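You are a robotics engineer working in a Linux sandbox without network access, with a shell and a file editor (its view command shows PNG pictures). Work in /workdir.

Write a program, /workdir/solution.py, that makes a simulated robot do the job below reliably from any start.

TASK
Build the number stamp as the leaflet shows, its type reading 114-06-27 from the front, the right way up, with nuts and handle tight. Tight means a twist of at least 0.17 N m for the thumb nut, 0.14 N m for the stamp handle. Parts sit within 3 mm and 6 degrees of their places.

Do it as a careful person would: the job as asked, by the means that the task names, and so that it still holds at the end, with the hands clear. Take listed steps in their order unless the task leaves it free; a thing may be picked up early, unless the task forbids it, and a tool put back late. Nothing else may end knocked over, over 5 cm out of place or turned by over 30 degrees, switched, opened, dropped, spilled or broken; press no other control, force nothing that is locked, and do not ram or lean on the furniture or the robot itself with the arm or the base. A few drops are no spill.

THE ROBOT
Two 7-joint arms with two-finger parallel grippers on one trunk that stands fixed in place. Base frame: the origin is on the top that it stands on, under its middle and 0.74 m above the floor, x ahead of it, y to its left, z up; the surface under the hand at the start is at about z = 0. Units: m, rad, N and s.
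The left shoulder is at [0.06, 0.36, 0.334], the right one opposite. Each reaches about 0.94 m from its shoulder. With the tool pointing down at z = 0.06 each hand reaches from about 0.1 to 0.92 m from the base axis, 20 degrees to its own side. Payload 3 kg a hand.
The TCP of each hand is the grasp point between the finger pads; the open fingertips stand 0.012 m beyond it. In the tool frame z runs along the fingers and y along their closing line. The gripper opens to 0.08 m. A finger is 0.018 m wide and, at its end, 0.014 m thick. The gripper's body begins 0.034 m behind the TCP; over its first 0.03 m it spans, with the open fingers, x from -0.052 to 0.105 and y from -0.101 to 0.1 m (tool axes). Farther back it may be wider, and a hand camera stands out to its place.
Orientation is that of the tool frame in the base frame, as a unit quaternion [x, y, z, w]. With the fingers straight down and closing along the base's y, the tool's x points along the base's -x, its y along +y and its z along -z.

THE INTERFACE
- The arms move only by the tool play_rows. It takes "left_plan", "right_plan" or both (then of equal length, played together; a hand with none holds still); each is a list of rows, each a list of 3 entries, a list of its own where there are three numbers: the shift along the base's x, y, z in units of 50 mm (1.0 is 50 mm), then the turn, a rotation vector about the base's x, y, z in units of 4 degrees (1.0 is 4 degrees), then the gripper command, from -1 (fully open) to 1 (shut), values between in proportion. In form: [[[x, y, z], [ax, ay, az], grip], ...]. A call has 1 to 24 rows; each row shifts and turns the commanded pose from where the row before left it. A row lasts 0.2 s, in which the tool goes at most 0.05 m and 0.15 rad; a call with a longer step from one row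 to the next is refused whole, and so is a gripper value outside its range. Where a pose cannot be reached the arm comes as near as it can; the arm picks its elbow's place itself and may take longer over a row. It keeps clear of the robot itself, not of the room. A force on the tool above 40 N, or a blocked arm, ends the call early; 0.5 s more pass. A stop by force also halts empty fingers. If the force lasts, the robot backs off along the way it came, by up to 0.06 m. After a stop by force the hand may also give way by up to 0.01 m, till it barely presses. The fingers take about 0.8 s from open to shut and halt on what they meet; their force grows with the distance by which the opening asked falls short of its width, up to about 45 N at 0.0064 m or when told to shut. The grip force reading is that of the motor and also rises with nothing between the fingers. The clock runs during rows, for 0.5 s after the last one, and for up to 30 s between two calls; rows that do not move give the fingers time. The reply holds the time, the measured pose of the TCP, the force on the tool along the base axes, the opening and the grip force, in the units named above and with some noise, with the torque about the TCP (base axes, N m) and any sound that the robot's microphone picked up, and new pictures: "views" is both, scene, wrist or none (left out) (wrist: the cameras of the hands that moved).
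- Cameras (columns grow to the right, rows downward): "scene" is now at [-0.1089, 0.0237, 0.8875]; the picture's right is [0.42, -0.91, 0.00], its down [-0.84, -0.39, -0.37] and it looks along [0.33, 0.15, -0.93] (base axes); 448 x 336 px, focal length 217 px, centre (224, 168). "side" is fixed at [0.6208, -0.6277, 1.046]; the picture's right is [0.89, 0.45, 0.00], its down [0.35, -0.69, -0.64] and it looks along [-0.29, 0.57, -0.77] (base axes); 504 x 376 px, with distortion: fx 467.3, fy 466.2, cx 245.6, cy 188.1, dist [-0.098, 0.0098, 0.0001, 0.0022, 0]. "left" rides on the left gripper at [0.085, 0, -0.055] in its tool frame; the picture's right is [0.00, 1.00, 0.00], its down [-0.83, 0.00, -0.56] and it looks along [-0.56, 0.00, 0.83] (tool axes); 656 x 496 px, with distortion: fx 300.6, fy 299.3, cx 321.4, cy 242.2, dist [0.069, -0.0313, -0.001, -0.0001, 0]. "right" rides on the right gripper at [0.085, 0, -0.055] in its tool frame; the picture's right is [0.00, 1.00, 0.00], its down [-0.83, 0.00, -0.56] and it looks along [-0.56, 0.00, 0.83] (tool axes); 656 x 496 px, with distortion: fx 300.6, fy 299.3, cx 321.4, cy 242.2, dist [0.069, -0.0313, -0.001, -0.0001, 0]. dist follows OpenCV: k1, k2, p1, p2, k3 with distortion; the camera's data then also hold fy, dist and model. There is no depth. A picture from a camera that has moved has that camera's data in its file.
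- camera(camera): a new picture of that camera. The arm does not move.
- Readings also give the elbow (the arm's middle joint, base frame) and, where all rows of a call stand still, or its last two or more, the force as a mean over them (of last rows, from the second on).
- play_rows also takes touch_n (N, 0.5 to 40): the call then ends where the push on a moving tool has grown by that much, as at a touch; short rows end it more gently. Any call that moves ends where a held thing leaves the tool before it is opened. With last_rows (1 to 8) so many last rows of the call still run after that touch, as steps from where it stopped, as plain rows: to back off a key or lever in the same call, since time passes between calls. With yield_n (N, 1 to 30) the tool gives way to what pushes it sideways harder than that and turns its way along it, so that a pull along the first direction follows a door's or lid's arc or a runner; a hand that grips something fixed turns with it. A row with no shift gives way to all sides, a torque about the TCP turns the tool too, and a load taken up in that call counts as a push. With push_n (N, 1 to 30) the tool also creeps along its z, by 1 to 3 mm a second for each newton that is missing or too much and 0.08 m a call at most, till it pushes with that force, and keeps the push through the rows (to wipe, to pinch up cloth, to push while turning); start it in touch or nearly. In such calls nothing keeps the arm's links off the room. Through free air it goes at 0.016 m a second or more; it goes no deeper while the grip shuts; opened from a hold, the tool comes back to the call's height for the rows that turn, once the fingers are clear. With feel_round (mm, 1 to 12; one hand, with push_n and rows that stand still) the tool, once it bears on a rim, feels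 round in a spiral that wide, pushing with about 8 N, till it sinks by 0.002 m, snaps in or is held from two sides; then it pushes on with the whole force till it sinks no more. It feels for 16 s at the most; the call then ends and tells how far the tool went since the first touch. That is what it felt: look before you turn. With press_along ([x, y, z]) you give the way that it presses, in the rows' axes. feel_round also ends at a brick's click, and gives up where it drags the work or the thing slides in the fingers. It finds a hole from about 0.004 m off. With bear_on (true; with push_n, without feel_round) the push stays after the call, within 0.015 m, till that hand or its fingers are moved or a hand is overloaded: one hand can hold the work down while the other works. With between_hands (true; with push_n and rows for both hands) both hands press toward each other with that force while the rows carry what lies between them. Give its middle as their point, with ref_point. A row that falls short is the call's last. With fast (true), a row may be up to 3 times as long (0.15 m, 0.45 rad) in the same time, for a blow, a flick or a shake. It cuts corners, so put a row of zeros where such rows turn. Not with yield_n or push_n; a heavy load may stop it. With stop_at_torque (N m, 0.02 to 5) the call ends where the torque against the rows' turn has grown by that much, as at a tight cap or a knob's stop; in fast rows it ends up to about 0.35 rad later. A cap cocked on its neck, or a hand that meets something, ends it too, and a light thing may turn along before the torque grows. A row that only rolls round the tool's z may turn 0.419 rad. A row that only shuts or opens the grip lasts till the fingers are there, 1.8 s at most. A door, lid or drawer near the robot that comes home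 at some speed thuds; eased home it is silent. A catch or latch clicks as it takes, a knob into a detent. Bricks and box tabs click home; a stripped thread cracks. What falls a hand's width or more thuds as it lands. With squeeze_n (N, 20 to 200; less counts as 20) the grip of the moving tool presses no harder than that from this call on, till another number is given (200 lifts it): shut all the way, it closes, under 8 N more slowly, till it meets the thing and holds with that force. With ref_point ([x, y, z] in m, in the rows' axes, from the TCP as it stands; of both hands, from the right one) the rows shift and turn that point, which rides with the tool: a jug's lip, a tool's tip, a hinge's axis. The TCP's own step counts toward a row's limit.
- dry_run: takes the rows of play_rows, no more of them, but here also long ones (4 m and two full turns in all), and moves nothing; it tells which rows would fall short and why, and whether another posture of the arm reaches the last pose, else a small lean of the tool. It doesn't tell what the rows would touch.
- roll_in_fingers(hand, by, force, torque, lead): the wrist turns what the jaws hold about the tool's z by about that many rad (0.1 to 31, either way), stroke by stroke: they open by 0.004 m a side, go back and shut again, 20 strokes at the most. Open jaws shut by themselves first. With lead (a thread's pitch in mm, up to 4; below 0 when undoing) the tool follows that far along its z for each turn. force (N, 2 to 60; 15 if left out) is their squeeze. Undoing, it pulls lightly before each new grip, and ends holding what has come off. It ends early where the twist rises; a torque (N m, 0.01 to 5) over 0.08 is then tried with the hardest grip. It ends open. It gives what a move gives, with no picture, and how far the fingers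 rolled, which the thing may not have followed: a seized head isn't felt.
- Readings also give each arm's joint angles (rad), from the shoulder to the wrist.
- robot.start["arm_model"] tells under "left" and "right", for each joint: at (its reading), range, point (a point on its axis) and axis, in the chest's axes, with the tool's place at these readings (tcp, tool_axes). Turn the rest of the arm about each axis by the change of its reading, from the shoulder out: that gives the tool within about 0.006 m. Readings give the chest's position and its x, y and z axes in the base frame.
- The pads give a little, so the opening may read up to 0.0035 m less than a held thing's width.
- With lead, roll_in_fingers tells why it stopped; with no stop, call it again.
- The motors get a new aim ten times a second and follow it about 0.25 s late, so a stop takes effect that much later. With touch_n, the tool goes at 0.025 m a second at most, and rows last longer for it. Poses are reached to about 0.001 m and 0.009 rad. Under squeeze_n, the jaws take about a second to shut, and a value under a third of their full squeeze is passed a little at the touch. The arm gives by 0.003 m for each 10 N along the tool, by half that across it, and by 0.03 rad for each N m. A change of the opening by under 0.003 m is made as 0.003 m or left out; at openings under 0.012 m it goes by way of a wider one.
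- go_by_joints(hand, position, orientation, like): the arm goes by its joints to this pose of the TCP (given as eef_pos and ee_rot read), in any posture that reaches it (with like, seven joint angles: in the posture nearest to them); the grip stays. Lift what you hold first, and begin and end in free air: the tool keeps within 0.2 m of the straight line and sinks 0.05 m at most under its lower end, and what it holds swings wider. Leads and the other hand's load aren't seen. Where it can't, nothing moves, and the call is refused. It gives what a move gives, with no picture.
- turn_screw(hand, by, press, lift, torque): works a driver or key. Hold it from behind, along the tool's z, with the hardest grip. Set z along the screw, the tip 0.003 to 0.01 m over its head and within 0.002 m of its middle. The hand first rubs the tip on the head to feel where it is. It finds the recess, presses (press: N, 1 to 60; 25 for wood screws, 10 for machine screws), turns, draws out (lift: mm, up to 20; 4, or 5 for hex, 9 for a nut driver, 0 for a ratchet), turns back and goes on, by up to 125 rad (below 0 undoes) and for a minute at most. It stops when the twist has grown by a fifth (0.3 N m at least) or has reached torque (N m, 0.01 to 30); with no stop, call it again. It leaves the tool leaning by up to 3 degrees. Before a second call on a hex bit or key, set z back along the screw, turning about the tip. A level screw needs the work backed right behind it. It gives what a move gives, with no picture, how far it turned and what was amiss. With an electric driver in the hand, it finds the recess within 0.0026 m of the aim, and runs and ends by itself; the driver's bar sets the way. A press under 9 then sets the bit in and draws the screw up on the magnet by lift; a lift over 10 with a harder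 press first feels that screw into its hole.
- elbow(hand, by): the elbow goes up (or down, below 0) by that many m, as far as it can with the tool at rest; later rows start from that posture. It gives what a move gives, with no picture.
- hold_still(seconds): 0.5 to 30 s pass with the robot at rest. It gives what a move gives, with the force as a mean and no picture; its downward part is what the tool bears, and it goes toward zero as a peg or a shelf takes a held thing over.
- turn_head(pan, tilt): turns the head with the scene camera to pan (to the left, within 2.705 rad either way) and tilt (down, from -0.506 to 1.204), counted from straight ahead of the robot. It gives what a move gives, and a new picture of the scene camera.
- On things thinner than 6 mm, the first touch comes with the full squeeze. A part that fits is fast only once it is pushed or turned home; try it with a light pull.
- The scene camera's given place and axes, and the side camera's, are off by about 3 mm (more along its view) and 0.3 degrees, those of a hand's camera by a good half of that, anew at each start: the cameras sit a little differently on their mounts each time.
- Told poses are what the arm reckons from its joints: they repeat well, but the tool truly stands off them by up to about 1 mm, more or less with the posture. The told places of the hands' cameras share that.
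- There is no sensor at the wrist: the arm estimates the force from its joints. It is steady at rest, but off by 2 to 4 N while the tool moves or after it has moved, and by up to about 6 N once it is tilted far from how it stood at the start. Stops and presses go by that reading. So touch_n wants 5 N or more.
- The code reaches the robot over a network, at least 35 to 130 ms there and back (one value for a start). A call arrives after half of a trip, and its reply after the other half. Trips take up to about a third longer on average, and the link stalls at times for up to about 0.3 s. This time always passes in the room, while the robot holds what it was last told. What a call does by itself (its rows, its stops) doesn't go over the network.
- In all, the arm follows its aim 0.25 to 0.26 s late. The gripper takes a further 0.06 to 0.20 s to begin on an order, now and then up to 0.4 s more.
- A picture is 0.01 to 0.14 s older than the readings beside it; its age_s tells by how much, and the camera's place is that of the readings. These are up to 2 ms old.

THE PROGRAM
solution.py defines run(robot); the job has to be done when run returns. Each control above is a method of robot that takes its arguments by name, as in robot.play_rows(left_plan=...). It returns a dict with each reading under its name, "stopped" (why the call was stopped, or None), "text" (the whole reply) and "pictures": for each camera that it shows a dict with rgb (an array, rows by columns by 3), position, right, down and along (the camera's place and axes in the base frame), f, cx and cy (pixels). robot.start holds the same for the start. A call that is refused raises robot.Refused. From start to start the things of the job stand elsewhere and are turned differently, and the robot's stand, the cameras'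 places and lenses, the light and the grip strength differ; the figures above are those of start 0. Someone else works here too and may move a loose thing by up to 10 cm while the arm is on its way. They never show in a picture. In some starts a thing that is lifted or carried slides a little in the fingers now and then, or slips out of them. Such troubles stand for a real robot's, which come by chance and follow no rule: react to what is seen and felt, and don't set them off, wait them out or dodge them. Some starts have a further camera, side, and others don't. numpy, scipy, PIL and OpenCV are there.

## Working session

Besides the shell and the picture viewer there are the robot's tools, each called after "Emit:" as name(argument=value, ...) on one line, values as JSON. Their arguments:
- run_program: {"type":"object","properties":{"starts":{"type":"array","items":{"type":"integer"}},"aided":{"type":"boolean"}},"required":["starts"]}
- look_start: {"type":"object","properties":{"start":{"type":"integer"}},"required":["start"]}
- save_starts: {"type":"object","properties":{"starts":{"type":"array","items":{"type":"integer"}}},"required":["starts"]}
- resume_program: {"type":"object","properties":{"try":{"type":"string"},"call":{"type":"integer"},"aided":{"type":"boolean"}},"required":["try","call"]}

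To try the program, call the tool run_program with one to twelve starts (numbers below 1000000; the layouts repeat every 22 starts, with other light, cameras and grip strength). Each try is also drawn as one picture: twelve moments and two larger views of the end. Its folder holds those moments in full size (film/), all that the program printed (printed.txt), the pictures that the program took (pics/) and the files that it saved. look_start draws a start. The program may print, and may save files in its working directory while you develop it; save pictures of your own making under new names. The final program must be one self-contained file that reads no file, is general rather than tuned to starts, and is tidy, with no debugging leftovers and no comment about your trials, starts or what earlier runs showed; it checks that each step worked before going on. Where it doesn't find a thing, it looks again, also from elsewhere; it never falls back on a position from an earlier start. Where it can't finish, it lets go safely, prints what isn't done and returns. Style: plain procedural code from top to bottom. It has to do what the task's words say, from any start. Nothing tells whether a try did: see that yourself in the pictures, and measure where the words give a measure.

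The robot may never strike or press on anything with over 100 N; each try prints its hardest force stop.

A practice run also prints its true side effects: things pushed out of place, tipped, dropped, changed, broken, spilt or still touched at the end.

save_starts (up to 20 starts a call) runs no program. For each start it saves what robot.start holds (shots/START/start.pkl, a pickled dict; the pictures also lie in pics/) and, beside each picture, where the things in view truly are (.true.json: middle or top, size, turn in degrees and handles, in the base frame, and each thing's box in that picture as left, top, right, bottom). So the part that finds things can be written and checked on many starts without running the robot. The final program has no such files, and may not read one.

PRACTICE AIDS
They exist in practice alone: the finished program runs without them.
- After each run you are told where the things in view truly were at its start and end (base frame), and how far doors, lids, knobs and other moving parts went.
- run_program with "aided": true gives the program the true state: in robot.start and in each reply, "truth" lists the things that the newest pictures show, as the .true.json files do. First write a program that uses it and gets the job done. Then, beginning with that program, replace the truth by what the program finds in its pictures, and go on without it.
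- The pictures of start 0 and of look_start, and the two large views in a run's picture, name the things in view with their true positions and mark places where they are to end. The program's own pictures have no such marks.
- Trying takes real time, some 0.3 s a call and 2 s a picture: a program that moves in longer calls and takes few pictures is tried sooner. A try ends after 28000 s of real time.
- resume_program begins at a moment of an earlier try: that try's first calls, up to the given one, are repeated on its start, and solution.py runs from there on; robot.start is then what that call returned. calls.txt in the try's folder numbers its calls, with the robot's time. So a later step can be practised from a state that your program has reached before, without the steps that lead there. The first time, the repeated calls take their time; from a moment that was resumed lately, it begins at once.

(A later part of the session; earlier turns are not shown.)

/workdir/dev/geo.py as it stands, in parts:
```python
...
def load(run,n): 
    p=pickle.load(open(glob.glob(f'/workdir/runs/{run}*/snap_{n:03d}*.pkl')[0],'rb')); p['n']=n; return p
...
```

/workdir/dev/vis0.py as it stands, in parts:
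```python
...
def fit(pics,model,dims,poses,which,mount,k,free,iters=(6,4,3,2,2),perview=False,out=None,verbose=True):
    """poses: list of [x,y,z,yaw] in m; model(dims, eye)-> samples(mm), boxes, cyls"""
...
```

```bash
cd /workdir; cat dev/e4.py; cat dev/vis0.py; cat dev/geo.py; cat dev/fitcol.py | head -80; cat dev/mont.py
```

```text
def pick_q(h, p, Rm):
    Q = postures(h, np.array(p), Rm)
    if not len(Q): return None
    F = link_frames(h, Q)
    marg = np.minimum(Q - Q_LO, Q_HI - Q)
    cost = 2 * np.abs(F[3][1][:, 2, 1]) + (np.maximum(0.5 - marg, 0) ** 2).sum(1) * 8 + 0.1 * np.abs(Q[:, 2]) + 0.15 * np.linalg.norm(Q - S['r'][h + '_joint angles'], axis=1) - 3 * F[3][0][:, 2]
    return Q[cost.argmin()]
def goj(h, p, Rm):
    q = pick_q(h, p, Rm)
    if q is None: print('no ik', p); return False
    t = S['r']['clock']; q0 = np.array(S['r'][h + '_joint angles'])
    try:
        r = S['robot'].go_by_joints(hand=h, position=list(p), orientation=list(Rot.from_matrix(Rm).as_quat()), like=list(q))
        S['r'] = r
        print('GO %.1fs dq %.2f' % (r['clock'] - t, np.abs(q - q0).max()), q.round(2), (r[h + '_joint angles'] - q).round(2), ((r[h + '_eef_pos'] - np.array(p)) * 1000).round(1), r['stopped'])
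        return True
    except S['robot'].Refused as e:
        print('REFUSED', h, p, q.round(2), e); return False
def run(robot):
    init(robot)
    move('left', [0.35, 0.5, 0.35])
    move('right', pose('right')[0] + [-0.05, 0, 0.1])
    h = 'right'
    goj(h, [0.33, -0.15, 0.2], DOWN)
    for d in [[0, 0, 0], [0, 0, 0], [.3, 0, 0], [.3, 0, 0], [.3, 0, 0], [.3, 0, 0], [-.3, 0, 0], [-.3, 0, 0], [-.3, 0, 0], [-.3, 0, 0], [0, .5, 0], [0, .5, 0], [0, -.5, 0], [0, -.5, 0], [0, 0, -20], [0, 0, 0], [0, 0, 20], [0, 0, 0]]:
        r = play(h, [[list(np.array(d) / 50), [0, 0, 0], -1]])
        print(d, ((np.array(r[h + '_eef_pos']) - [0.33, -0.15, 0.2]) * 1000).round(1), r[h + '_ee_rot'], r[h + '_joint angles'], r[h + '_contact_force'], r['clock'])
    fc = np.array([0.328, -0.046, 0.02]); a = np.radians(-72); ax = np.array([np.cos(a), np.sin(a), 0])
    for off, d, yaw, pitch in [(0, .2, 18, .598), (0.08, .14, 18, .598), (-0.08, .14, 18, .598), (0.08, .125, 18, 0), (0, .125, 18, 0), (-0.08, .125, 18, 0), (0.08, .125, 108, 0), (0.0, .125, 108, 0), (-0.08, .125, 108, 0), (0.08, .125, -72, 0), (0.08, 0.15, 18, -0.3)]:
        if goj(h, *view(h, fc + off * ax, d, np.radians(yaw), pitch)): snap(h, 'frame')
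    for tgt, d, yaw, pitch in [([0.428, -0.142, 0.01], .11, 0, 0), ([0.428, -0.142, 0.01], .13, 0, 0.598), ([0.391, -0.263, 0.01], .11, 0, -0.3), ([0.469, -0.24, 0.02], .12, 0, -0.3), ([0.469, -0.24, 0.02], .14, 0, 0.598),
                               ([0.29, -0.29, 0.01], .16, 0, 0.598), ([0.16, -0.153, 0.01], .2, 30, 0.598), ([0.137, -0.153, 0.01], .14, 60, 0.3), ([0.137, -0.1, 0.01], .125, 90, 0.0),
                               ([0.24, 0.0, 0.02], .2, 0, 0.598), ([0.24, -0.08, 0.02], .14, 0, 0.598), ([0.24, 0.08, 0.02], .14, 0, 0.598), ([0.24, -0.07, 0.02], .14, 0, 0), ([0.24, 0.02, 0.02], .14, 0, 0), ([0.24, 0.1, 0.02], .14, 0, 0), ([0.24, -0.07, 0.02], .14, 90, 0), ([0.24, 0.1, 0.02], .14, 90, 0),
                               ([0.316, 0.27, 0.04], .17, 10, 0.598), ([0.28, 0.22, 0.04], .12, 10, 0), ([0.3, 0.22, 0.04], .12, 100, 0)]:
        if goj(h, *view(h, tgt, d, np.radians(yaw), pitch)): snap(h, 'part')
# offline edge fitting with free dimensions
exec(open('/workdir/dev/geo.py').read())
def mkview(pic, mount=np.zeros(6), k=0.0, d=np.zeros(6)):
    c,R=cam(pic); Rt=R@CAM_R.T
    base=pic['tcp']+Rt@CAM_P
    c=base+k*(c-base)+Rt@mount[:3]+d[:3]
    R=Rot.from_rotvec(d[3:]).as_matrix()@Rt@Rot.from_rotvec(mount[3:]).as_matrix()@CAM_R
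    return c,R
def prj(pic,v,P):
    c,R=v; X=(P-c)@R; x=X[...,0]/X[...,2]; y=X[...,1]/X[...,2]
    k1,k2,p1,p2,k3=pic['dist']; r=x*x+y*y; g=1+k1*r+k2*r*r
    return np.stack([pic['f']*(x*g+2*p1*x*y+p2*(r+2*x*x))+pic['cx'],pic['fy']*(y*g+p1*(r+2*y*y)+2*p2*x*y)+pic['cy']],-1), (X[...,2]>0.02)&(r<2.2)
def seg(a,b,n):
    a=np.array(a,float); b=np.array(b,float); t=(np.arange(n)+1)/(n+1)
    return np.hstack([a+t[:,None]*(b-a),np.tile((b-a)/np.linalg.norm(b-a),(n,1))])
def rect(x0,x1,y0,y1,z,nx,ny):
    return np.vstack([seg((x0,y0,z),(x1,y0,z),nx),seg((x0,y1,z),(x1,y1,z),nx),seg((x0,y0,z),(x0,y1,z),ny),seg((x1,y0,z),(x1,y1,z),ny)])
def circ(x,y,z,r,n):
    a=np.arange(n)*2*np.pi/n
    return np.stack([x+r*np.cos(a),y+r*np.sin(a),z+0*a,-np.sin(a),np.cos(a),0*a],1)
def sil(x,y,r,z0,z1,eye,n,r1=None):
    d=np.array([eye[0]-x,eye[1]-y]); L=np.linalg.norm(d); a=np.arctan2(d[1],d[0]); b=np.arccos(min(r/L,1))
    r1=r if r1 is None else r1
    return np.vstack([seg((x+r*np.cos(a+s*b),y+r*np.sin(a+s*b),z0),(x+r1*np.cos(a+s*b),y+r1*np.sin(a+s*b),z1),n) for s in (1,-1)])
def hidden(P,eye,boxes,cyls):
    h=np.zeros(len(P),bool); D=eye-P; e=0.15
    for b in boxes:
        lo=np.array(b[0::2])+e; hi=np.array(b[1::2])-e
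        t0=(lo-P)/(D+1e-12); t1=(hi-P)/(D+1e-12)
        h|=np.maximum(np.minimum(t0,t1).max(1),0)<np.minimum(np.maximum(t0,t1).min(1),1)
    for x,y,r,z0,z1 in cyls:
        o=P[:,:2]-[x,y]; a=(D[:,:2]**2).sum(1); b=(o*D[:,:2]).sum(1); c=(o*o).sum(1)-(r-e)**2
        s=np.sqrt(np.maximum(b*b-a*c,0)); ta=(z0+e-P[:,2])/D[:,2]; tb=(z1-e-P[:,2])/D[:,2]
        h|=np.maximum(np.maximum((-b-s)/a,np.minimum(ta,tb)),0)<np.minimum((-b+s)/a,np.maximum(ta,tb))
    return h
def fingermask(uv):
    return (uv[:,1]>320)&(np.abs(uv[:,0]-323)>100)&(np.abs(uv[:,0]-323)<170+(uv[:,1]-320)*1.2)
def fit(pics,model,dims,poses,which,mount,k,free,iters=(6,4,3,2,2),perview=False,out=None,verbose=True):
    """poses: list of [x,y,z,yaw] in m; model(dims, eye)-> samples(mm), boxes, cyls"""
    names=[n for n in dims if n in free]
    def unpack(x):
        D=dict(dims); D.update({n:x[i] for i,n in enumerate(names)}); i=len(names)
        po=x[i:i+4]; i+=4
        m=x[i:i+6] if 'mount' in free else mount; i+=6
        kk=x[i] if 'k' in free else k; i+=1
        return D,po,m,kk,x[i:].reshape(-1,3)
    x=np.concatenate([[dims[n] for n in names],poses,mount,[k],np.zeros(3*len(pics))]); x0=x.copy()
    def pts(x,j):
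        D,po,m,kk,dv=unpack(x); v=mkview(pics[j],m,kk,np.r_[dv[j]*perview,0,0,0]); R=rz(po[3])
        eye=R.T@(v[0]-po[:3])*1000; E,bx,cy=model(D,eye)
        uv,ok=prj(pics[j],v,E[:,:3]@R.T/1000+po[:3]); return uv,ok,E,bx,cy,eye,v,R,po
    for rng in iters:
        obs=[]
        for j,pic in enumerate(pics):
            uv,ok,E,bx,cy,eye,v,R,po=pts(x,j)
            t=prj(pic,v,(E[:,:3]+0.1*E[:,3:])@R.T/1000+po[:3])[0]-uv; t/=np.linalg.norm(t,axis=1)[:,None]; n=np.stack([-t[:,1],t[:,0]],1)
            ok&=~hidden(E[:,:3],eye,bx,cy)&(uv[:,0]>8)&(uv[:,0]<648)&(uv[:,1]>8)&(uv[:,1]<488)&~fingermask(uv)
            s=np.arange(-rng-1,rng+1.01,0.25); im=cv2.GaussianBlur(pic['rgb'].astype(np.float32),(0,0),0.6)
            G=uv[:,None,None]+s[None,:,None,None]*n[:,None,None]+np.array([-1.5,0,1.5])[None,None,:,None]*t[:,None,None]
            G=np.nan_to_num(G).reshape(len(uv),-1,2).astype(np.float32)
            I=cv2.remap(im,G[...,0],G[...,1],cv2.INTER_CUBIC).reshape(len(uv),len(s),3,3).mean(2)
            g=np.linalg.norm(I[:,4:]-I[:,:-4],axis=2); ss=s[2:-2]
            pk=(g[:,1:-1]>=g[:,:-2])&(g[:,1:-1]>g[:,2:]); sc=np.where(pk,g[:,1:-1],0)*np.exp(-0.5*(ss[1:-1]/rng)**2)
            i=sc.argmax(1)+1; ar=np.arange(len(uv)); a,b,c=g[ar,i-1],g[ar,i],g[ar,i+1]
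            off=ss[i]+0.25*0.5*(a-c)/(a-2*b+c-1e-9); ok&=sc.max(1)>4
            obs.append((ok,(uv+off[:,None]*n)[ok],n[ok],np.minimum(b[ok]/15,1)))
        def res(x):
            r=[((pts(x,j)[0][o[0]]-o[1])*o[2]).sum(1)*o[3] for j,o in enumerate(obs)]
            i=len(names)+4
            return np.concatenate(r+[(x[:len(names)]-x0[:len(names)])*0.1,x[i:i+3]/0.01,x[i+3:i+6]/0.005,[(x[i+6]-x0[i+6])*0.01],x[i+7:]/0.001])
        sc=np.r_[np.ones(len(names)),[1e-3]*3,1e-2,[1e-3]*3,[1e-2]*3,1,[1e-3]*(3*len(pics))]
        sol=least_squares(res,x,loss='soft_l1' if rng>2 else 'cauchy',f_scale=0.5,x_scale=sc,max_nfev=8); x=sol.x
    D,po,m,kk,dv=unpack(x); r=res(x)
    if verbose:
        print('med res %.3f'%np.median(np.abs(r)),'cost %.1f'%sol.cost,len(r),{n:round(D[n],2) for n in names}); print(' pose',po*[1000,1000,1000,57.296],'mount',m*1000,'k',kk)
        if perview: print((dv*1000).round(2).T)
    if out:
        ims=[]
        for j,pic in enumerate(pics):
            uv,ok,E,bx,cy,eye,*_=pts(x,j); ok&=~hidden(E[:,:3],eye,bx,cy)
            im=cv2.resize(pic['rgb'],None,fx=3,fy=3,interpolation=cv2.INTER_CUBIC)
            for u in uv[ok]: cv2.circle(im,(int(u[0]*3+1.5),int(u[1]*3+1.5)),1,(0,0,255),-1)
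            cv2.imwrite(f'/tmp/{out}{pic["n"]}.png',im[::-1,::-1,::-1])
    return D,po,m,kk
def frame_model(D,eye):
    L,W,H,sw,sd,p,px,pr,ph,sr,sh,tw,tl,th=[D[k] for k in 'L W H sw sd p px pr ph sr sh tw tl th'.split()]
    E=[rect(-L/2,L/2,-W/2,W/2,H,40,6),rect(-L/2,L/2,-W/2,W/2,0,30,6)]
    E+=[rect(i*p-sw/2,i*p+sw/2,-sd/2,sd/2,H,3,5) for i in range(-4,5)]
    E+=[seg((-tw/2,-tl,th),(tw/2,-tl,th),5),seg((-tw/2,-tl,th),(-tw/2,-W/2,th),4),seg((tw/2,-tl,th),(tw/2,-W/2,th),4)]
    cy=[]
    for s in (-1,1):
        E+=[circ(s*px,0,ph,pr,20),circ(s*px,0,H,pr,16),sil(s*px,0,pr,H,ph,eye,5),sil(s*px,0,sr,ph,sh,eye,5),circ(s*px,0,sh,D['sr2'],12)]
        cy+=[(s*px,0,pr,H,ph),(s*px,0,sr,ph,sh)]
    return np.vstack(E),[(-L/2,L/2,-W/2,W/2,0,H),(-tw/2,tw/2,-tl,0,0,th)],cy
FD=dict(L=228,W=32,H=16,sw=15,sd=21,p=18,px=102,pr=7,ph=33,sr=3,sh=46,tw=16,tl=30,th=6,sr2=2.5)
def jig_model(D,eye):
    L,W,H,ol,ow,il,iw,wh,nw,pl,ph,tl,tw,th=[D[k] for k in 'L W H ol ow il iw wh nw pl ph tl tw th'.split()]
    E=[rect(-L/2,L/2,-W/2,W/2,H,40,12),rect(-L/2,L/2,-W/2,W/2,0,30,8)]
    for l,w in ((ol/2,ow/2),(il/2,iw/2)):
        for z in (wh,H):
            E+=[seg((-l,w,z),(l,w,z),40),seg((-l,-w,z),(-nw/2,-w,z),18),seg((l,-w,z),(nw/2,-w,z),18),seg((l,-w,z),(l,w,z),8),seg((-l,-w,z),(-l,w,z),8)]
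    for s in (1,-1):
        E+=[seg((s*pl,-iw/2,ph),(s*pl,iw/2,ph),8),seg((s*nw/2,-iw/2,wh),(s*nw/2,-ow/2,wh),2)]
        E+=[seg((s*tl,-tw/2,th),(s*tl,tw/2,th),6),seg((s*tl,-tw/2,th),(s*L/2,-tw/2,th),6),seg((s*tl,tw/2,th),(s*L/2,tw/2,th),6)]
    bx=[(-L/2,L/2,-W/2,W/2,0,H),(-ol/2,ol/2,iw/2,ow/2,H,wh),(-ol/2,-nw/2,-ow/2,-iw/2,H,wh),(nw/2,ol/2,-ow/2,-iw/2,H,wh),(il/2,ol/2,-ow/2,ow/2,H,wh),(-ol/2,-il/2,-ow/2,ow/2,H,wh),(pl,il/2,-iw/2,iw/2,H,ph),(-il/2,-pl,-iw/2,iw/2,H,ph)]
    return np.vstack(E),bx,[]
def cover_model(D,eye):
    L,W,H,hx,hr,fr,fh,sr,sh=[D[k] for k in 'L W H hx hr fr fh sr sh'.split()]
    E=[rect(-L/2,L/2,-W/2,W/2,H,60,8),rect(-L/2,L/2,-W/2,W/2,0,60,8),circ(hx,0,H,hr,16),circ(-hx,0,H,hr,16),circ(0,0,fh,fr,24),circ(0,0,sh,D['sr2'],12),sil(0,0,sr,fh,sh,eye,4)]
    return np.vstack(E),[(-L/2,L/2,-W/2,W/2,0,H)],[(0,0,sr,fh,sh)]
def nut_model(D,eye):
    E=[circ(0,0,D['H'],D['r'],40),circ(0,0,D['H'],D['hr'],16),sil(0,0,D['r'],D['b'],D['H'],eye,5),circ(0,0,D['b'],D['r'],40),circ(0,0,0,D['r0'],30)]
    return np.vstack(E),[],[(0,0,D['r'],D['b'],D['H']),(0,0,D['r0'],0,D['b'])]
def rack_model(D,eye):
    E=[];bx=[]
    for i in range(4):
        for j in range(3):
            x=(i-1.5)*D['px']; y=(j-1)*D['py']; w,d,H=D['w']/2,D['d']/2,D['H']
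            E+=[rect(x-w,x+w,y-d,y+d,H,3,4)]+[seg((x+a*w,y+b*d,16),(x+a*w,y+b*d,H),4) for a in (1,-1) for b in (1,-1)]
            bx+=[(x-w,x+w,y-d,y+d,5,H)]
    return np.vstack(E),bx,[]
exec(open('/workdir/dev/explib.py').read())
import glob
from scipy.optimize import least_squares
from scipy.ndimage import map_coordinates
np.set_printoptions(precision=4,suppress=True,linewidth=180)
def load(run,n): 
    p=pickle.load(open(glob.glob(f'/workdir/runs/{run}*/snap_{n:03d}*.pkl')[0],'rb')); p['n']=n; return p
def cam(pic,corr=np.zeros(6)):
    R=np.array([pic['right'],pic['down'],pic['along']]).T
    U,_,V=np.linalg.svd(R); R=U@V
    return pic['position']+R@corr[:3], R@Rot.from_rotvec(corr[3:6]).as_matrix()
def proj(pic,P,corr=np.zeros(6)):
    c,R=cam(pic,corr); X=(P-c)@R; x=X[...,0]/X[...,2]; y=X[...,1]/X[...,2]
    k1,k2,p1,p2,k3=pic.get('dist',np.zeros(5)); r=x*x+y*y; g=1+k1*r+k2*r*r+k3*r**3
    return np.stack([pic['f']*(x*g+2*p1*x*y+p2*(r+2*x*x))+pic['cx'],pic.get('fy',pic['f'])*(y*g+p1*(r+2*y*y)+2*p2*x*y)+pic['cy']],-1)
def ortho(pic,T,z,xr,yr,res,corr=np.zeros(6)):
    xs=np.arange(*xr,res); ys=np.arange(yr[1],yr[0],-res)
    X,Y=np.meshgrid(xs,ys); P=np.stack([X,Y,0*X+z],-1)@T[1].T+T[0]
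    uv=proj(pic,P,corr).astype(np.float32)
    return cv2.remap(pic['rgb'],uv[...,0],uv[...,1],cv2.INTER_CUBIC)
def ticks(im,xr,yr,res,step=0.01):
    im=im.copy()
    for x in np.arange(np.ceil(xr[0]/step),xr[1]/step):
        u=int(round((x*step-xr[0])/res)); cv2.line(im,(u,0),(u,8),(255,0,0)); cv2.putText(im,'%d'%round(x*step*1000),(u-8,20),0,0.35,(255,255,255))
    for y in np.arange(np.ceil(yr[0]/step),yr[1]/step):
        v=int(round((yr[1]-y*step)/res)); cv2.line(im,(0,v),(8,v),(255,0,0)); cv2.putText(im,'%d'%round(y*step*1000),(10,v+3),0,0.35,(255,255,255))
    return im
def save(f,im): cv2.imwrite(f,im[...,::-1])
import pickle, numpy as np
from scipy.spatial.transform import Rotation as Rot
np.set_printoptions(precision=3,suppress=True,linewidth=200)
L=pickle.load(open('../runs/006_start20/log.pkl','rb'))
def std(h,q):
    q=np.array(q); s=1 if h=='right' else -1
    return np.array([s*q[0],q[1],s*q[2],-q[3],s*q[4],np.pi-q[5],s*q[6]+np.pi/4])
def frames(h,q):
    q=std(h,q)
    a=[0,0,0,0.0825,-0.0825,0,0.088]; d=[0.334,0,0.316,0,0.384,0,0]; al=np.array([0,-1,1,1,-1,1,1])*np.pi/2
    T=np.eye(4); T[:3,3]=[0.06,-0.36 if h=='right' else 0.36,0]; out=[T.copy()]
    for i in range(7):
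        c,s,ca,sa=np.cos(q[i]),np.sin(q[i]),np.cos(al[i]),np.sin(al[i])
        T=T@np.array([[c,-s,0,a[i]],[s*ca,c*ca,-sa,-d[i]*sa],[s*sa,c*sa,ca,d[i]*ca],[0,0,0,1]]); out.append(T)
    H=np.eye(4); H[:3,:3]=Rot.from_rotvec([0,0,-np.pi/4]).as_matrix(); H[2,3]=0.207
    out.append(T@H); return out
SP={0:[(0,0,0.05,0.08),(-0.09,0,0.05,0.075)],
1:[(0,-0.08,0,0.056),(0,-0.03,0,0.06),(0,-0.02,-0.06,0.06),(0,0,-0.12,0.06),(0,0,-0.17,0.06)],
2:[(0,0,0.03,0.056),(0,0,0.08,0.056),(0,-0.06,0.02,0.06),(0,-0.12,0,0.06),(0,-0.17,0,0.06)],
3:[(0,0,-0.06,0.055),(0,0,-0.1,0.06),(0.08,0.06,0,0.055),(0.08,0.02,0,0.055)],
4:[(0,0,0.02,0.055),(0,0,0.06,0.055),(-0.08,0.095,0,0.06),(-0.08,0.06,0,0.055)],
5:[(0,0.03,0,0.055),(0,0.082,0,0.05),(0,0,-0.22,0.06),(0,0.05,-0.18,0.045),(0,0.08,-0.13,0.035),(0,0.09,-0.08,0.035)],
6:[(0,0,0.009,0.05),(0.085,0.035,0,0.047),(0.085,-0.005,0,0.047)],
7:[(0,0,0.07,0.047),(0.045,0.045,0.085,0.03)],
8:[(0,y,z,0.027) for y in (-0.078,-0.03,0.03,0.078) for z in (-0.095,-0.058)]+[(0.085,0,-0.055,0.028),(0,0.047,-0.01,0.015),(0,-0.047,-0.01,0.015)]}
def sph(h,q):
    F=frames(h,q); o=[]
    for k,v in SP.items():
        for i,s in enumerate(v): o.append((*(F[k]@[*s[:3],1])[:3],s[3],k,i))
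    return np.array(o)
if __name__=='__main__':
  for l in L[:75]:
    h=l['h']; o='left' if h=='right' else 'right'
    A=sph(h,l['q'+h[0]]); B=sph(o,l['q'+o[0]])
    why=l['dry'][l['dry'].find('(')+7:][:42]
    D=np.linalg.norm(A[:,None,:3]-B[None,:,:3],axis=2)-A[:,3,None]-B[None,:,3]
    i,j=np.unravel_index(D.argmin(),D.shape)
    D2=np.linalg.norm(A[:,None,:3]-A[None,:,:3],axis=2)-A[:,3,None]-A[None,:,3]; D2[~((A[:,4,None]>=5)&(A[None,:,4]<=2))]=9
    i2,j2=np.unravel_index(D2.argmin(),D2.shape)
    F=frames(h,l['q'+h[0]])[-1]
    print(h[0],why[-14:],'other %.3f'%D.min(),A[i,4:],B[j,4:],'self %.3f'%D2.min(),A[i2,4:],A[j2,4:],np.array(l['q'+h[0]]).round(2), '%.4f'%np.linalg.norm(F[:3,3]-l['p']))
import sys, cv2, numpy as np
out=sys.argv[1]; cols=int(sys.argv[2]); sc=float(sys.argv[3]); fs=sys.argv[4:]
ims=[cv2.imread(f) for f in fs]
ims=[cv2.resize(i,None,fx=sc,fy=sc,interpolation=cv2.INTER_CUBIC if sc>1 else cv2.INTER_AREA) for i in ims]
H=max(i.shape[0] for i in ims); W=max(i.shape[1] for i in ims)
rows=(len(ims)+cols-1)//cols
g=np.zeros((rows*H,cols*W,3),np.uint8)
for k,(i,f) in enumerate(zip(ims,fs)):
    i=i.copy(); cv2.putText(i,'/'.join(f.split('/')[-2:])[-34:],(3,14),0,0.45,(0,255,255),1)
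    g[k//cols*H:k//cols*H+i.shape[0],k%cols*W:k%cols*W+i.shape[1]]=i
cv2.imwrite(out,g)
```

```bash
cd /workdir; python3 dev/mont.py /tmp/m.png 2 1.3 start0/pics/000_scene.png start0/pics/000_side.png start0/pics/000_right.png start0/pics/000_left.png; ls runs/007_start10 | head -80; cat shots/10/pics/000_scene.true.json | head -c 2500
```

```text
calls.txt
film
film.png
pics
printed.txt
snap_001_frame.pkl
snap_001_frame.png
snap_002_frame.pkl
snap_002_frame.png
snap_003_frame.pkl
snap_003_frame.png
snap_004_frame.pkl
snap_004_frame.png
snap_005_frame.pkl
snap_005_frame.png
snap_006_frame.pkl
snap_006_frame.png
snap_007_frame.pkl
snap_007_frame.png
snap_008_frame.pkl
snap_008_frame.png
snap_009_frame.pkl
snap_009_frame.png
snap_010_frame.pkl
snap_010_frame.png
snap_011_frame.pkl
snap_011_frame.png
snap_012_part.pkl
snap_012_part.png
snap_013_part.pkl
snap_013_part.png
snap_014_part.pkl
snap_014_part.png
snap_015_part.pkl
snap_015_part.png
snap_016_part.pkl
snap_016_part.png
snap_017_part.pkl
snap_017_part.png
snap_018_part.pkl
snap_018_part.png
snap_019_part.pkl
snap_019_part.png
snap_020_part.pkl
snap_020_part.png
snap_021_part.pkl
snap_021_part.png
snap_022_part.pkl
snap_022_part.png
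snap_023_part.pkl
snap_023_part.png
snap_024_part.pkl
snap_024_part.png
snap_025_part.pkl
snap_025_part.png
snap_026_part.pkl
snap_026_part.png
snap_027_part.pkl
snap_027_part.png
snap_028_part.pkl
snap_028_part.png
snap_029_part.pkl
snap_029_part.png
snap_030_part.pkl
snap_030_part.png
snap_031_part.pkl
snap_031_part.png
solution.py
{"time_s": 0.0, "things": [{"name": "stamp frame", "centre": [0.328, -0.046, 0.023], "size": [0.228, 0.046, 0.046], "yaw": -72.0, "tilt": 0, "foot_top_z": [0.0, 0.046], "box": [221, 147, 272, 164]}, {"name": "number type", "centre": [0.313, 0.285, 0.023], "size": [0.014, 0.02, 0.036], "yaw": -80.0, "tilt": 0, "foot_top_z": [0.005, 0.041]}, {"name": "number type", "centre": [0.376, 0.249, 0.023], "size": [0.014, 0.02, 0.036], "yaw": -80.0, "tilt": 0, "foot_top_z": [0.005, 0.041]}, {"name": "number type", "centre": [0.274, 0.185, 0.023], "size": [0.014, 0.02, 0.036], "yaw": -80.0, "tilt": 0, "foot_top_z": [0.005, 0.041]}, {"name": "dash type", "centre": [0.361, 0.34, 0.023], "size": [0.014, 0.02, 0.036], "yaw": -80.0, "tilt": 0, "foot_top_z": [0.005, 0.041]}, {"name": "number type", "centre": [0.25, 0.321, 0.023], "size": [0.014, 0.02, 0.036], "yaw": -80.0, "tilt": 0, "foot_top_z": [0.005, 0.041]}, {"name": "number type", "centre": [0.329, 0.195, 0.023], "size": [0.014, 0.02, 0.036], "yaw": -80.0, "tilt": 0, "foot_top_z": [0.005, 0.041]}, {"name": "dash type", "centre": [0.266, 0.231, 0.023], "size": [0.014, 0.02, 0.036], "yaw": -80.0, "tilt": 0, "foot_top_z": [0.005, 0.041]}, {"name": "number type", "centre": [0.369, 0.295, 0.023], "size": [0.014, 0.02, 0.036], "yaw": -80.0, "tilt": 0, "foot_top_z": [0.005, 0.041]}, {"name": "number type", "centre": [0.306, 0.331, 0.023], "size": [0.014, 0.02, 0.036], "yaw": -80.0, "tilt": 0, "foot_top_z": [0.005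, 0.041]}, {"name": "stamp cover", "centre": [0.137, -0.153, 0.008], "size": [0.228, 0.03, 0.015], "yaw": 97.0, "tilt": 0, "foot_top_z": [0.0, 0.015], "box": [244, 197, 297, 205]}, {"name": "thumb nut", "centre": [0.428, -0.142, 0.008], "size": [0.023, 0.023, 0.015], "yaw": 8.0, "tilt": 0, "foot_top_z": [0.0, 0.015]}, {"name": "thumb nut", "centre": [0.391, -0.263, 0.008], "size": [0.023, 0.023, 0.015], "yaw": -125.0, "tilt": 0, "foot_top_z": [0.0, 0.015]}, {"name": "stamp handle", "centre": [0.469, -0.24, 0.018], "size": [0.03, 0.03, 0.036], "yaw": -78.0, "tilt": 0, "foot_top_z": [0.0, 0.036], "box": [287, 129, 294, 137]}, {"name": "stamp leaflet", "centre": [0.58, 0.035, 0.133], "size": [0.42, 0.193, 0.265], "yaw": -86.0, "tilt": 0, "foot_top_z": [0.0, 0.265], "box": [185, 57, 283, 129]}, {"name": "cover rest", "centre": [0.29, -0.29, 0.006], "size": [0.132, 0.046, 0.012], "yaw": -90.0, "tilt": 0, "foot_top_z": [0.0, 0.012], "box": [286, 164, 317, 177]}]}
```

View /tmp/m.png

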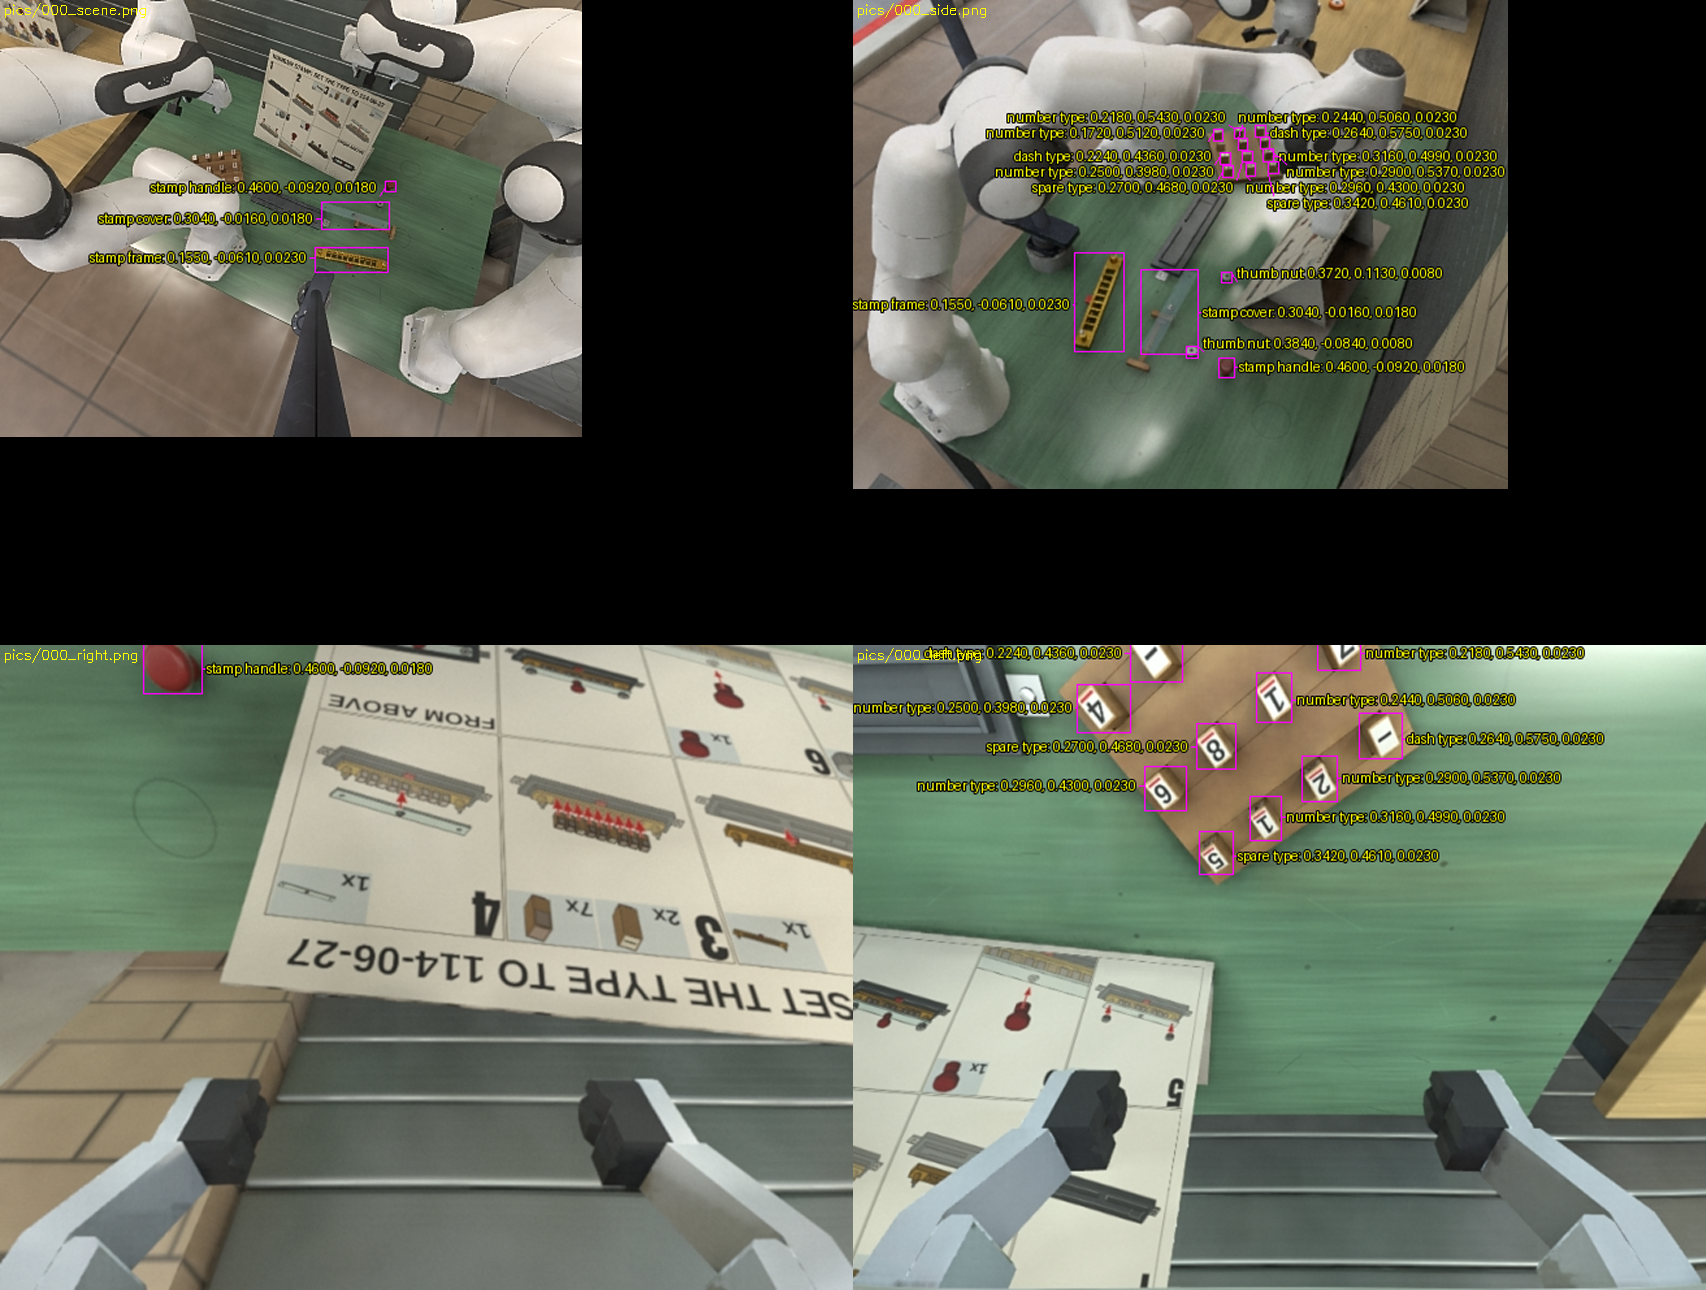

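```bash
cd /workdir/runs/007_start10; python3 ../../dev/mont.py /tmp/m.png 3 0.95 snap_001*.png snap_004*.png snap_012*.png snap_015*.png snap_019*.png snap_020*.png snap_021*.png snap_024*.png snap_030*.png
```

```text
(no output)
```

View /tmp/m.png

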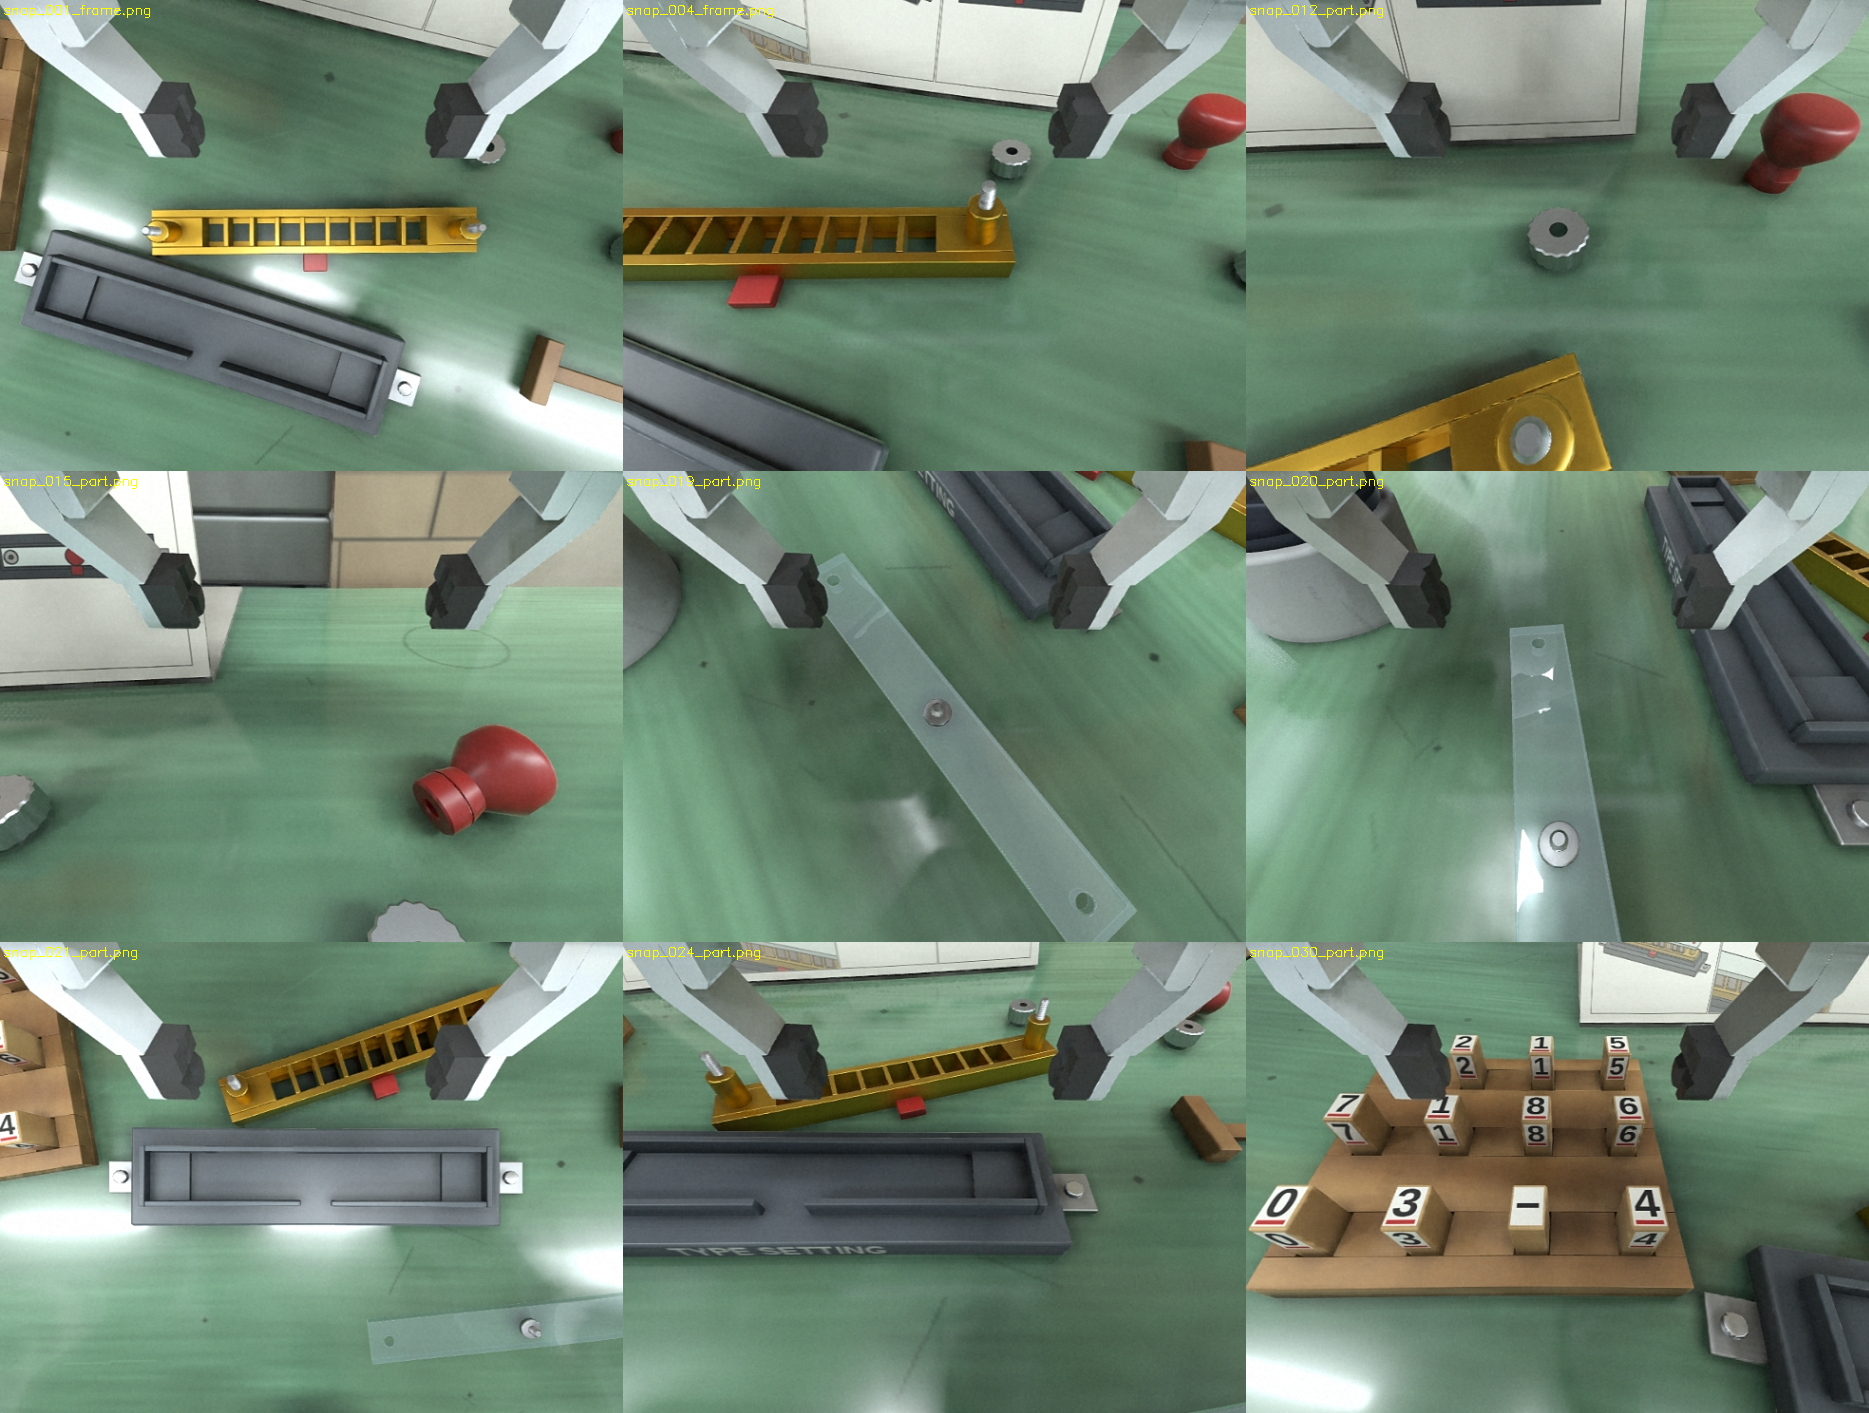

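```bash
cd /workdir/dev; cat > t5.py <<'E'
exec(open('/workdir/dev/vis0.py').read())
M=np.array([0.52,-0.62,1.64,3.09,-4.73,-1.02])/1000
J=dict(L=260,W=69,H=12,ol=240,ow=42,il=232,iw=35,wh=22,nw=22,pl=89,ph=15,tl=148,tw=22,th=3)
pics=[load('007',n) for n in [1,21,22,23,24,25,26,27,28]]
D,po,m,k=fit(pics,jig_model,J,[0.244,0.0,0,-np.pi/2],0,M,0,list(J),iters=(6,4,3,2,2,1.5),out='jig')
C=dict(L=228,W=30,H=3,hx=100,hr=3.7,fr=7,fh=5,sr=3,sh=15,sr2=2.5)
pics=[load('007',n) for n in [18,19,20,21,22]]
D,po,m,k=fit(pics,cover_model,C,[0.137,-0.153,0,np.radians(97)],0,M,0,list(C),iters=(6,4,3,2,2,1.5),out='cov')
N=dict(H=15,r=11.3,hr=3.2,b=4,r0=7)
pics=[load('007',n) for n in [4,7,8,12,13,24]]
D,po,m,k=fit(pics,nut_model,N,[0.428,-0.142,0,0],0,M,0,list(N),iters=(4,3,2,2,1.5),out='nut')
N=dict(px=46,py=56,w=14,d=20,H=41)
pics=[load('007',n) for n in [29,30,31]]
D,po,m,k=fit(pics,rack_model,N,[0.317,0.263,0,np.radians(-80)],0,M,0,list(N),iters=(6,4,3,2,2,1.5),out='rack')
E
time python3 t5.py
```

```text
med res 0.388 cost 258.7 2913 {'L': np.float64(258.57), 'W': np.float64(67.8), 'H': np.float64(14.78), 'ol': np.float64(237.01), 'ow': np.float64(40.39), 'il': np.float64(230.0), 'iw': np.float64(33.89), 'wh': np.float64(24.57), 'nw': np.float64(21.32), 'pl': np.float64(88.11), 'ph': np.float64(17.82), 'tl': np.float64(147.44), 'tw': np.float64(23.27), 'th': np.float64(4.59)}
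 pose [244.3318   0.1988  -0.9816 -89.9749] mount [ 0.52 -0.62  1.64  3.09 -4.73 -1.02] k 0
med res 0.185 cost 45.3 1030 {'L': np.float64(228.32), 'W': np.float64(30.06), 'H': np.float64(4.86), 'hx': np.float64(100.08), 'hr': np.float64(3.51), 'fr': np.float64(6.37), 'fh': np.float64(7.72), 'sr': np.float64(2.87), 'sh': np.float64(14.23), 'sr2': np.float64(1.87)}
 pose [ 136.2479 -153.0665    0.8253   96.8238] mount [ 0.52 -0.62  1.64  3.09 -4.73 -1.02] k 0
med res 0.347 cost 36.9 432 {'H': np.float64(15.36), 'r': np.float64(11.07), 'hr': np.float64(3.3), 'b': np.float64(5.5), 'r0': np.float64(5.53)}
 pose [ 427.8256 -141.4938   -1.0384    7.547 ] mount [ 0.52 -0.62  1.64  3.09 -4.73 -1.02] k 0
med res 0.381 cost 47.7 547 {'px': np.float64(46.05), 'py': np.float64(55.75), 'w': np.float64(12.37), 'd': np.float64(17.44), 'H': np.float64(40.98)}
 pose [317.0495 262.8954  -0.2963 -80.2894] mount [ 0.52 -0.62  1.64  3.09 -4.73 -1.02] k 0
real	0m23.870s
user	0m29.629s
sys	0m0.208s
```

```bash
cd /workdir/dev; python3 - <<'E'
import cv2,numpy as np
a=cv2.imread('/tmp/jig22.png'); b=cv2.imread('/tmp/jig27.png'); c=cv2.imread('/tmp/jig24.png')
print(a.shape)
cv2.imwrite('/tmp/m.png',np.vstack([a[450:1050,:1900],c[500:1050,:1900]]))
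E
```

```text
(1488, 1968, 3)
```

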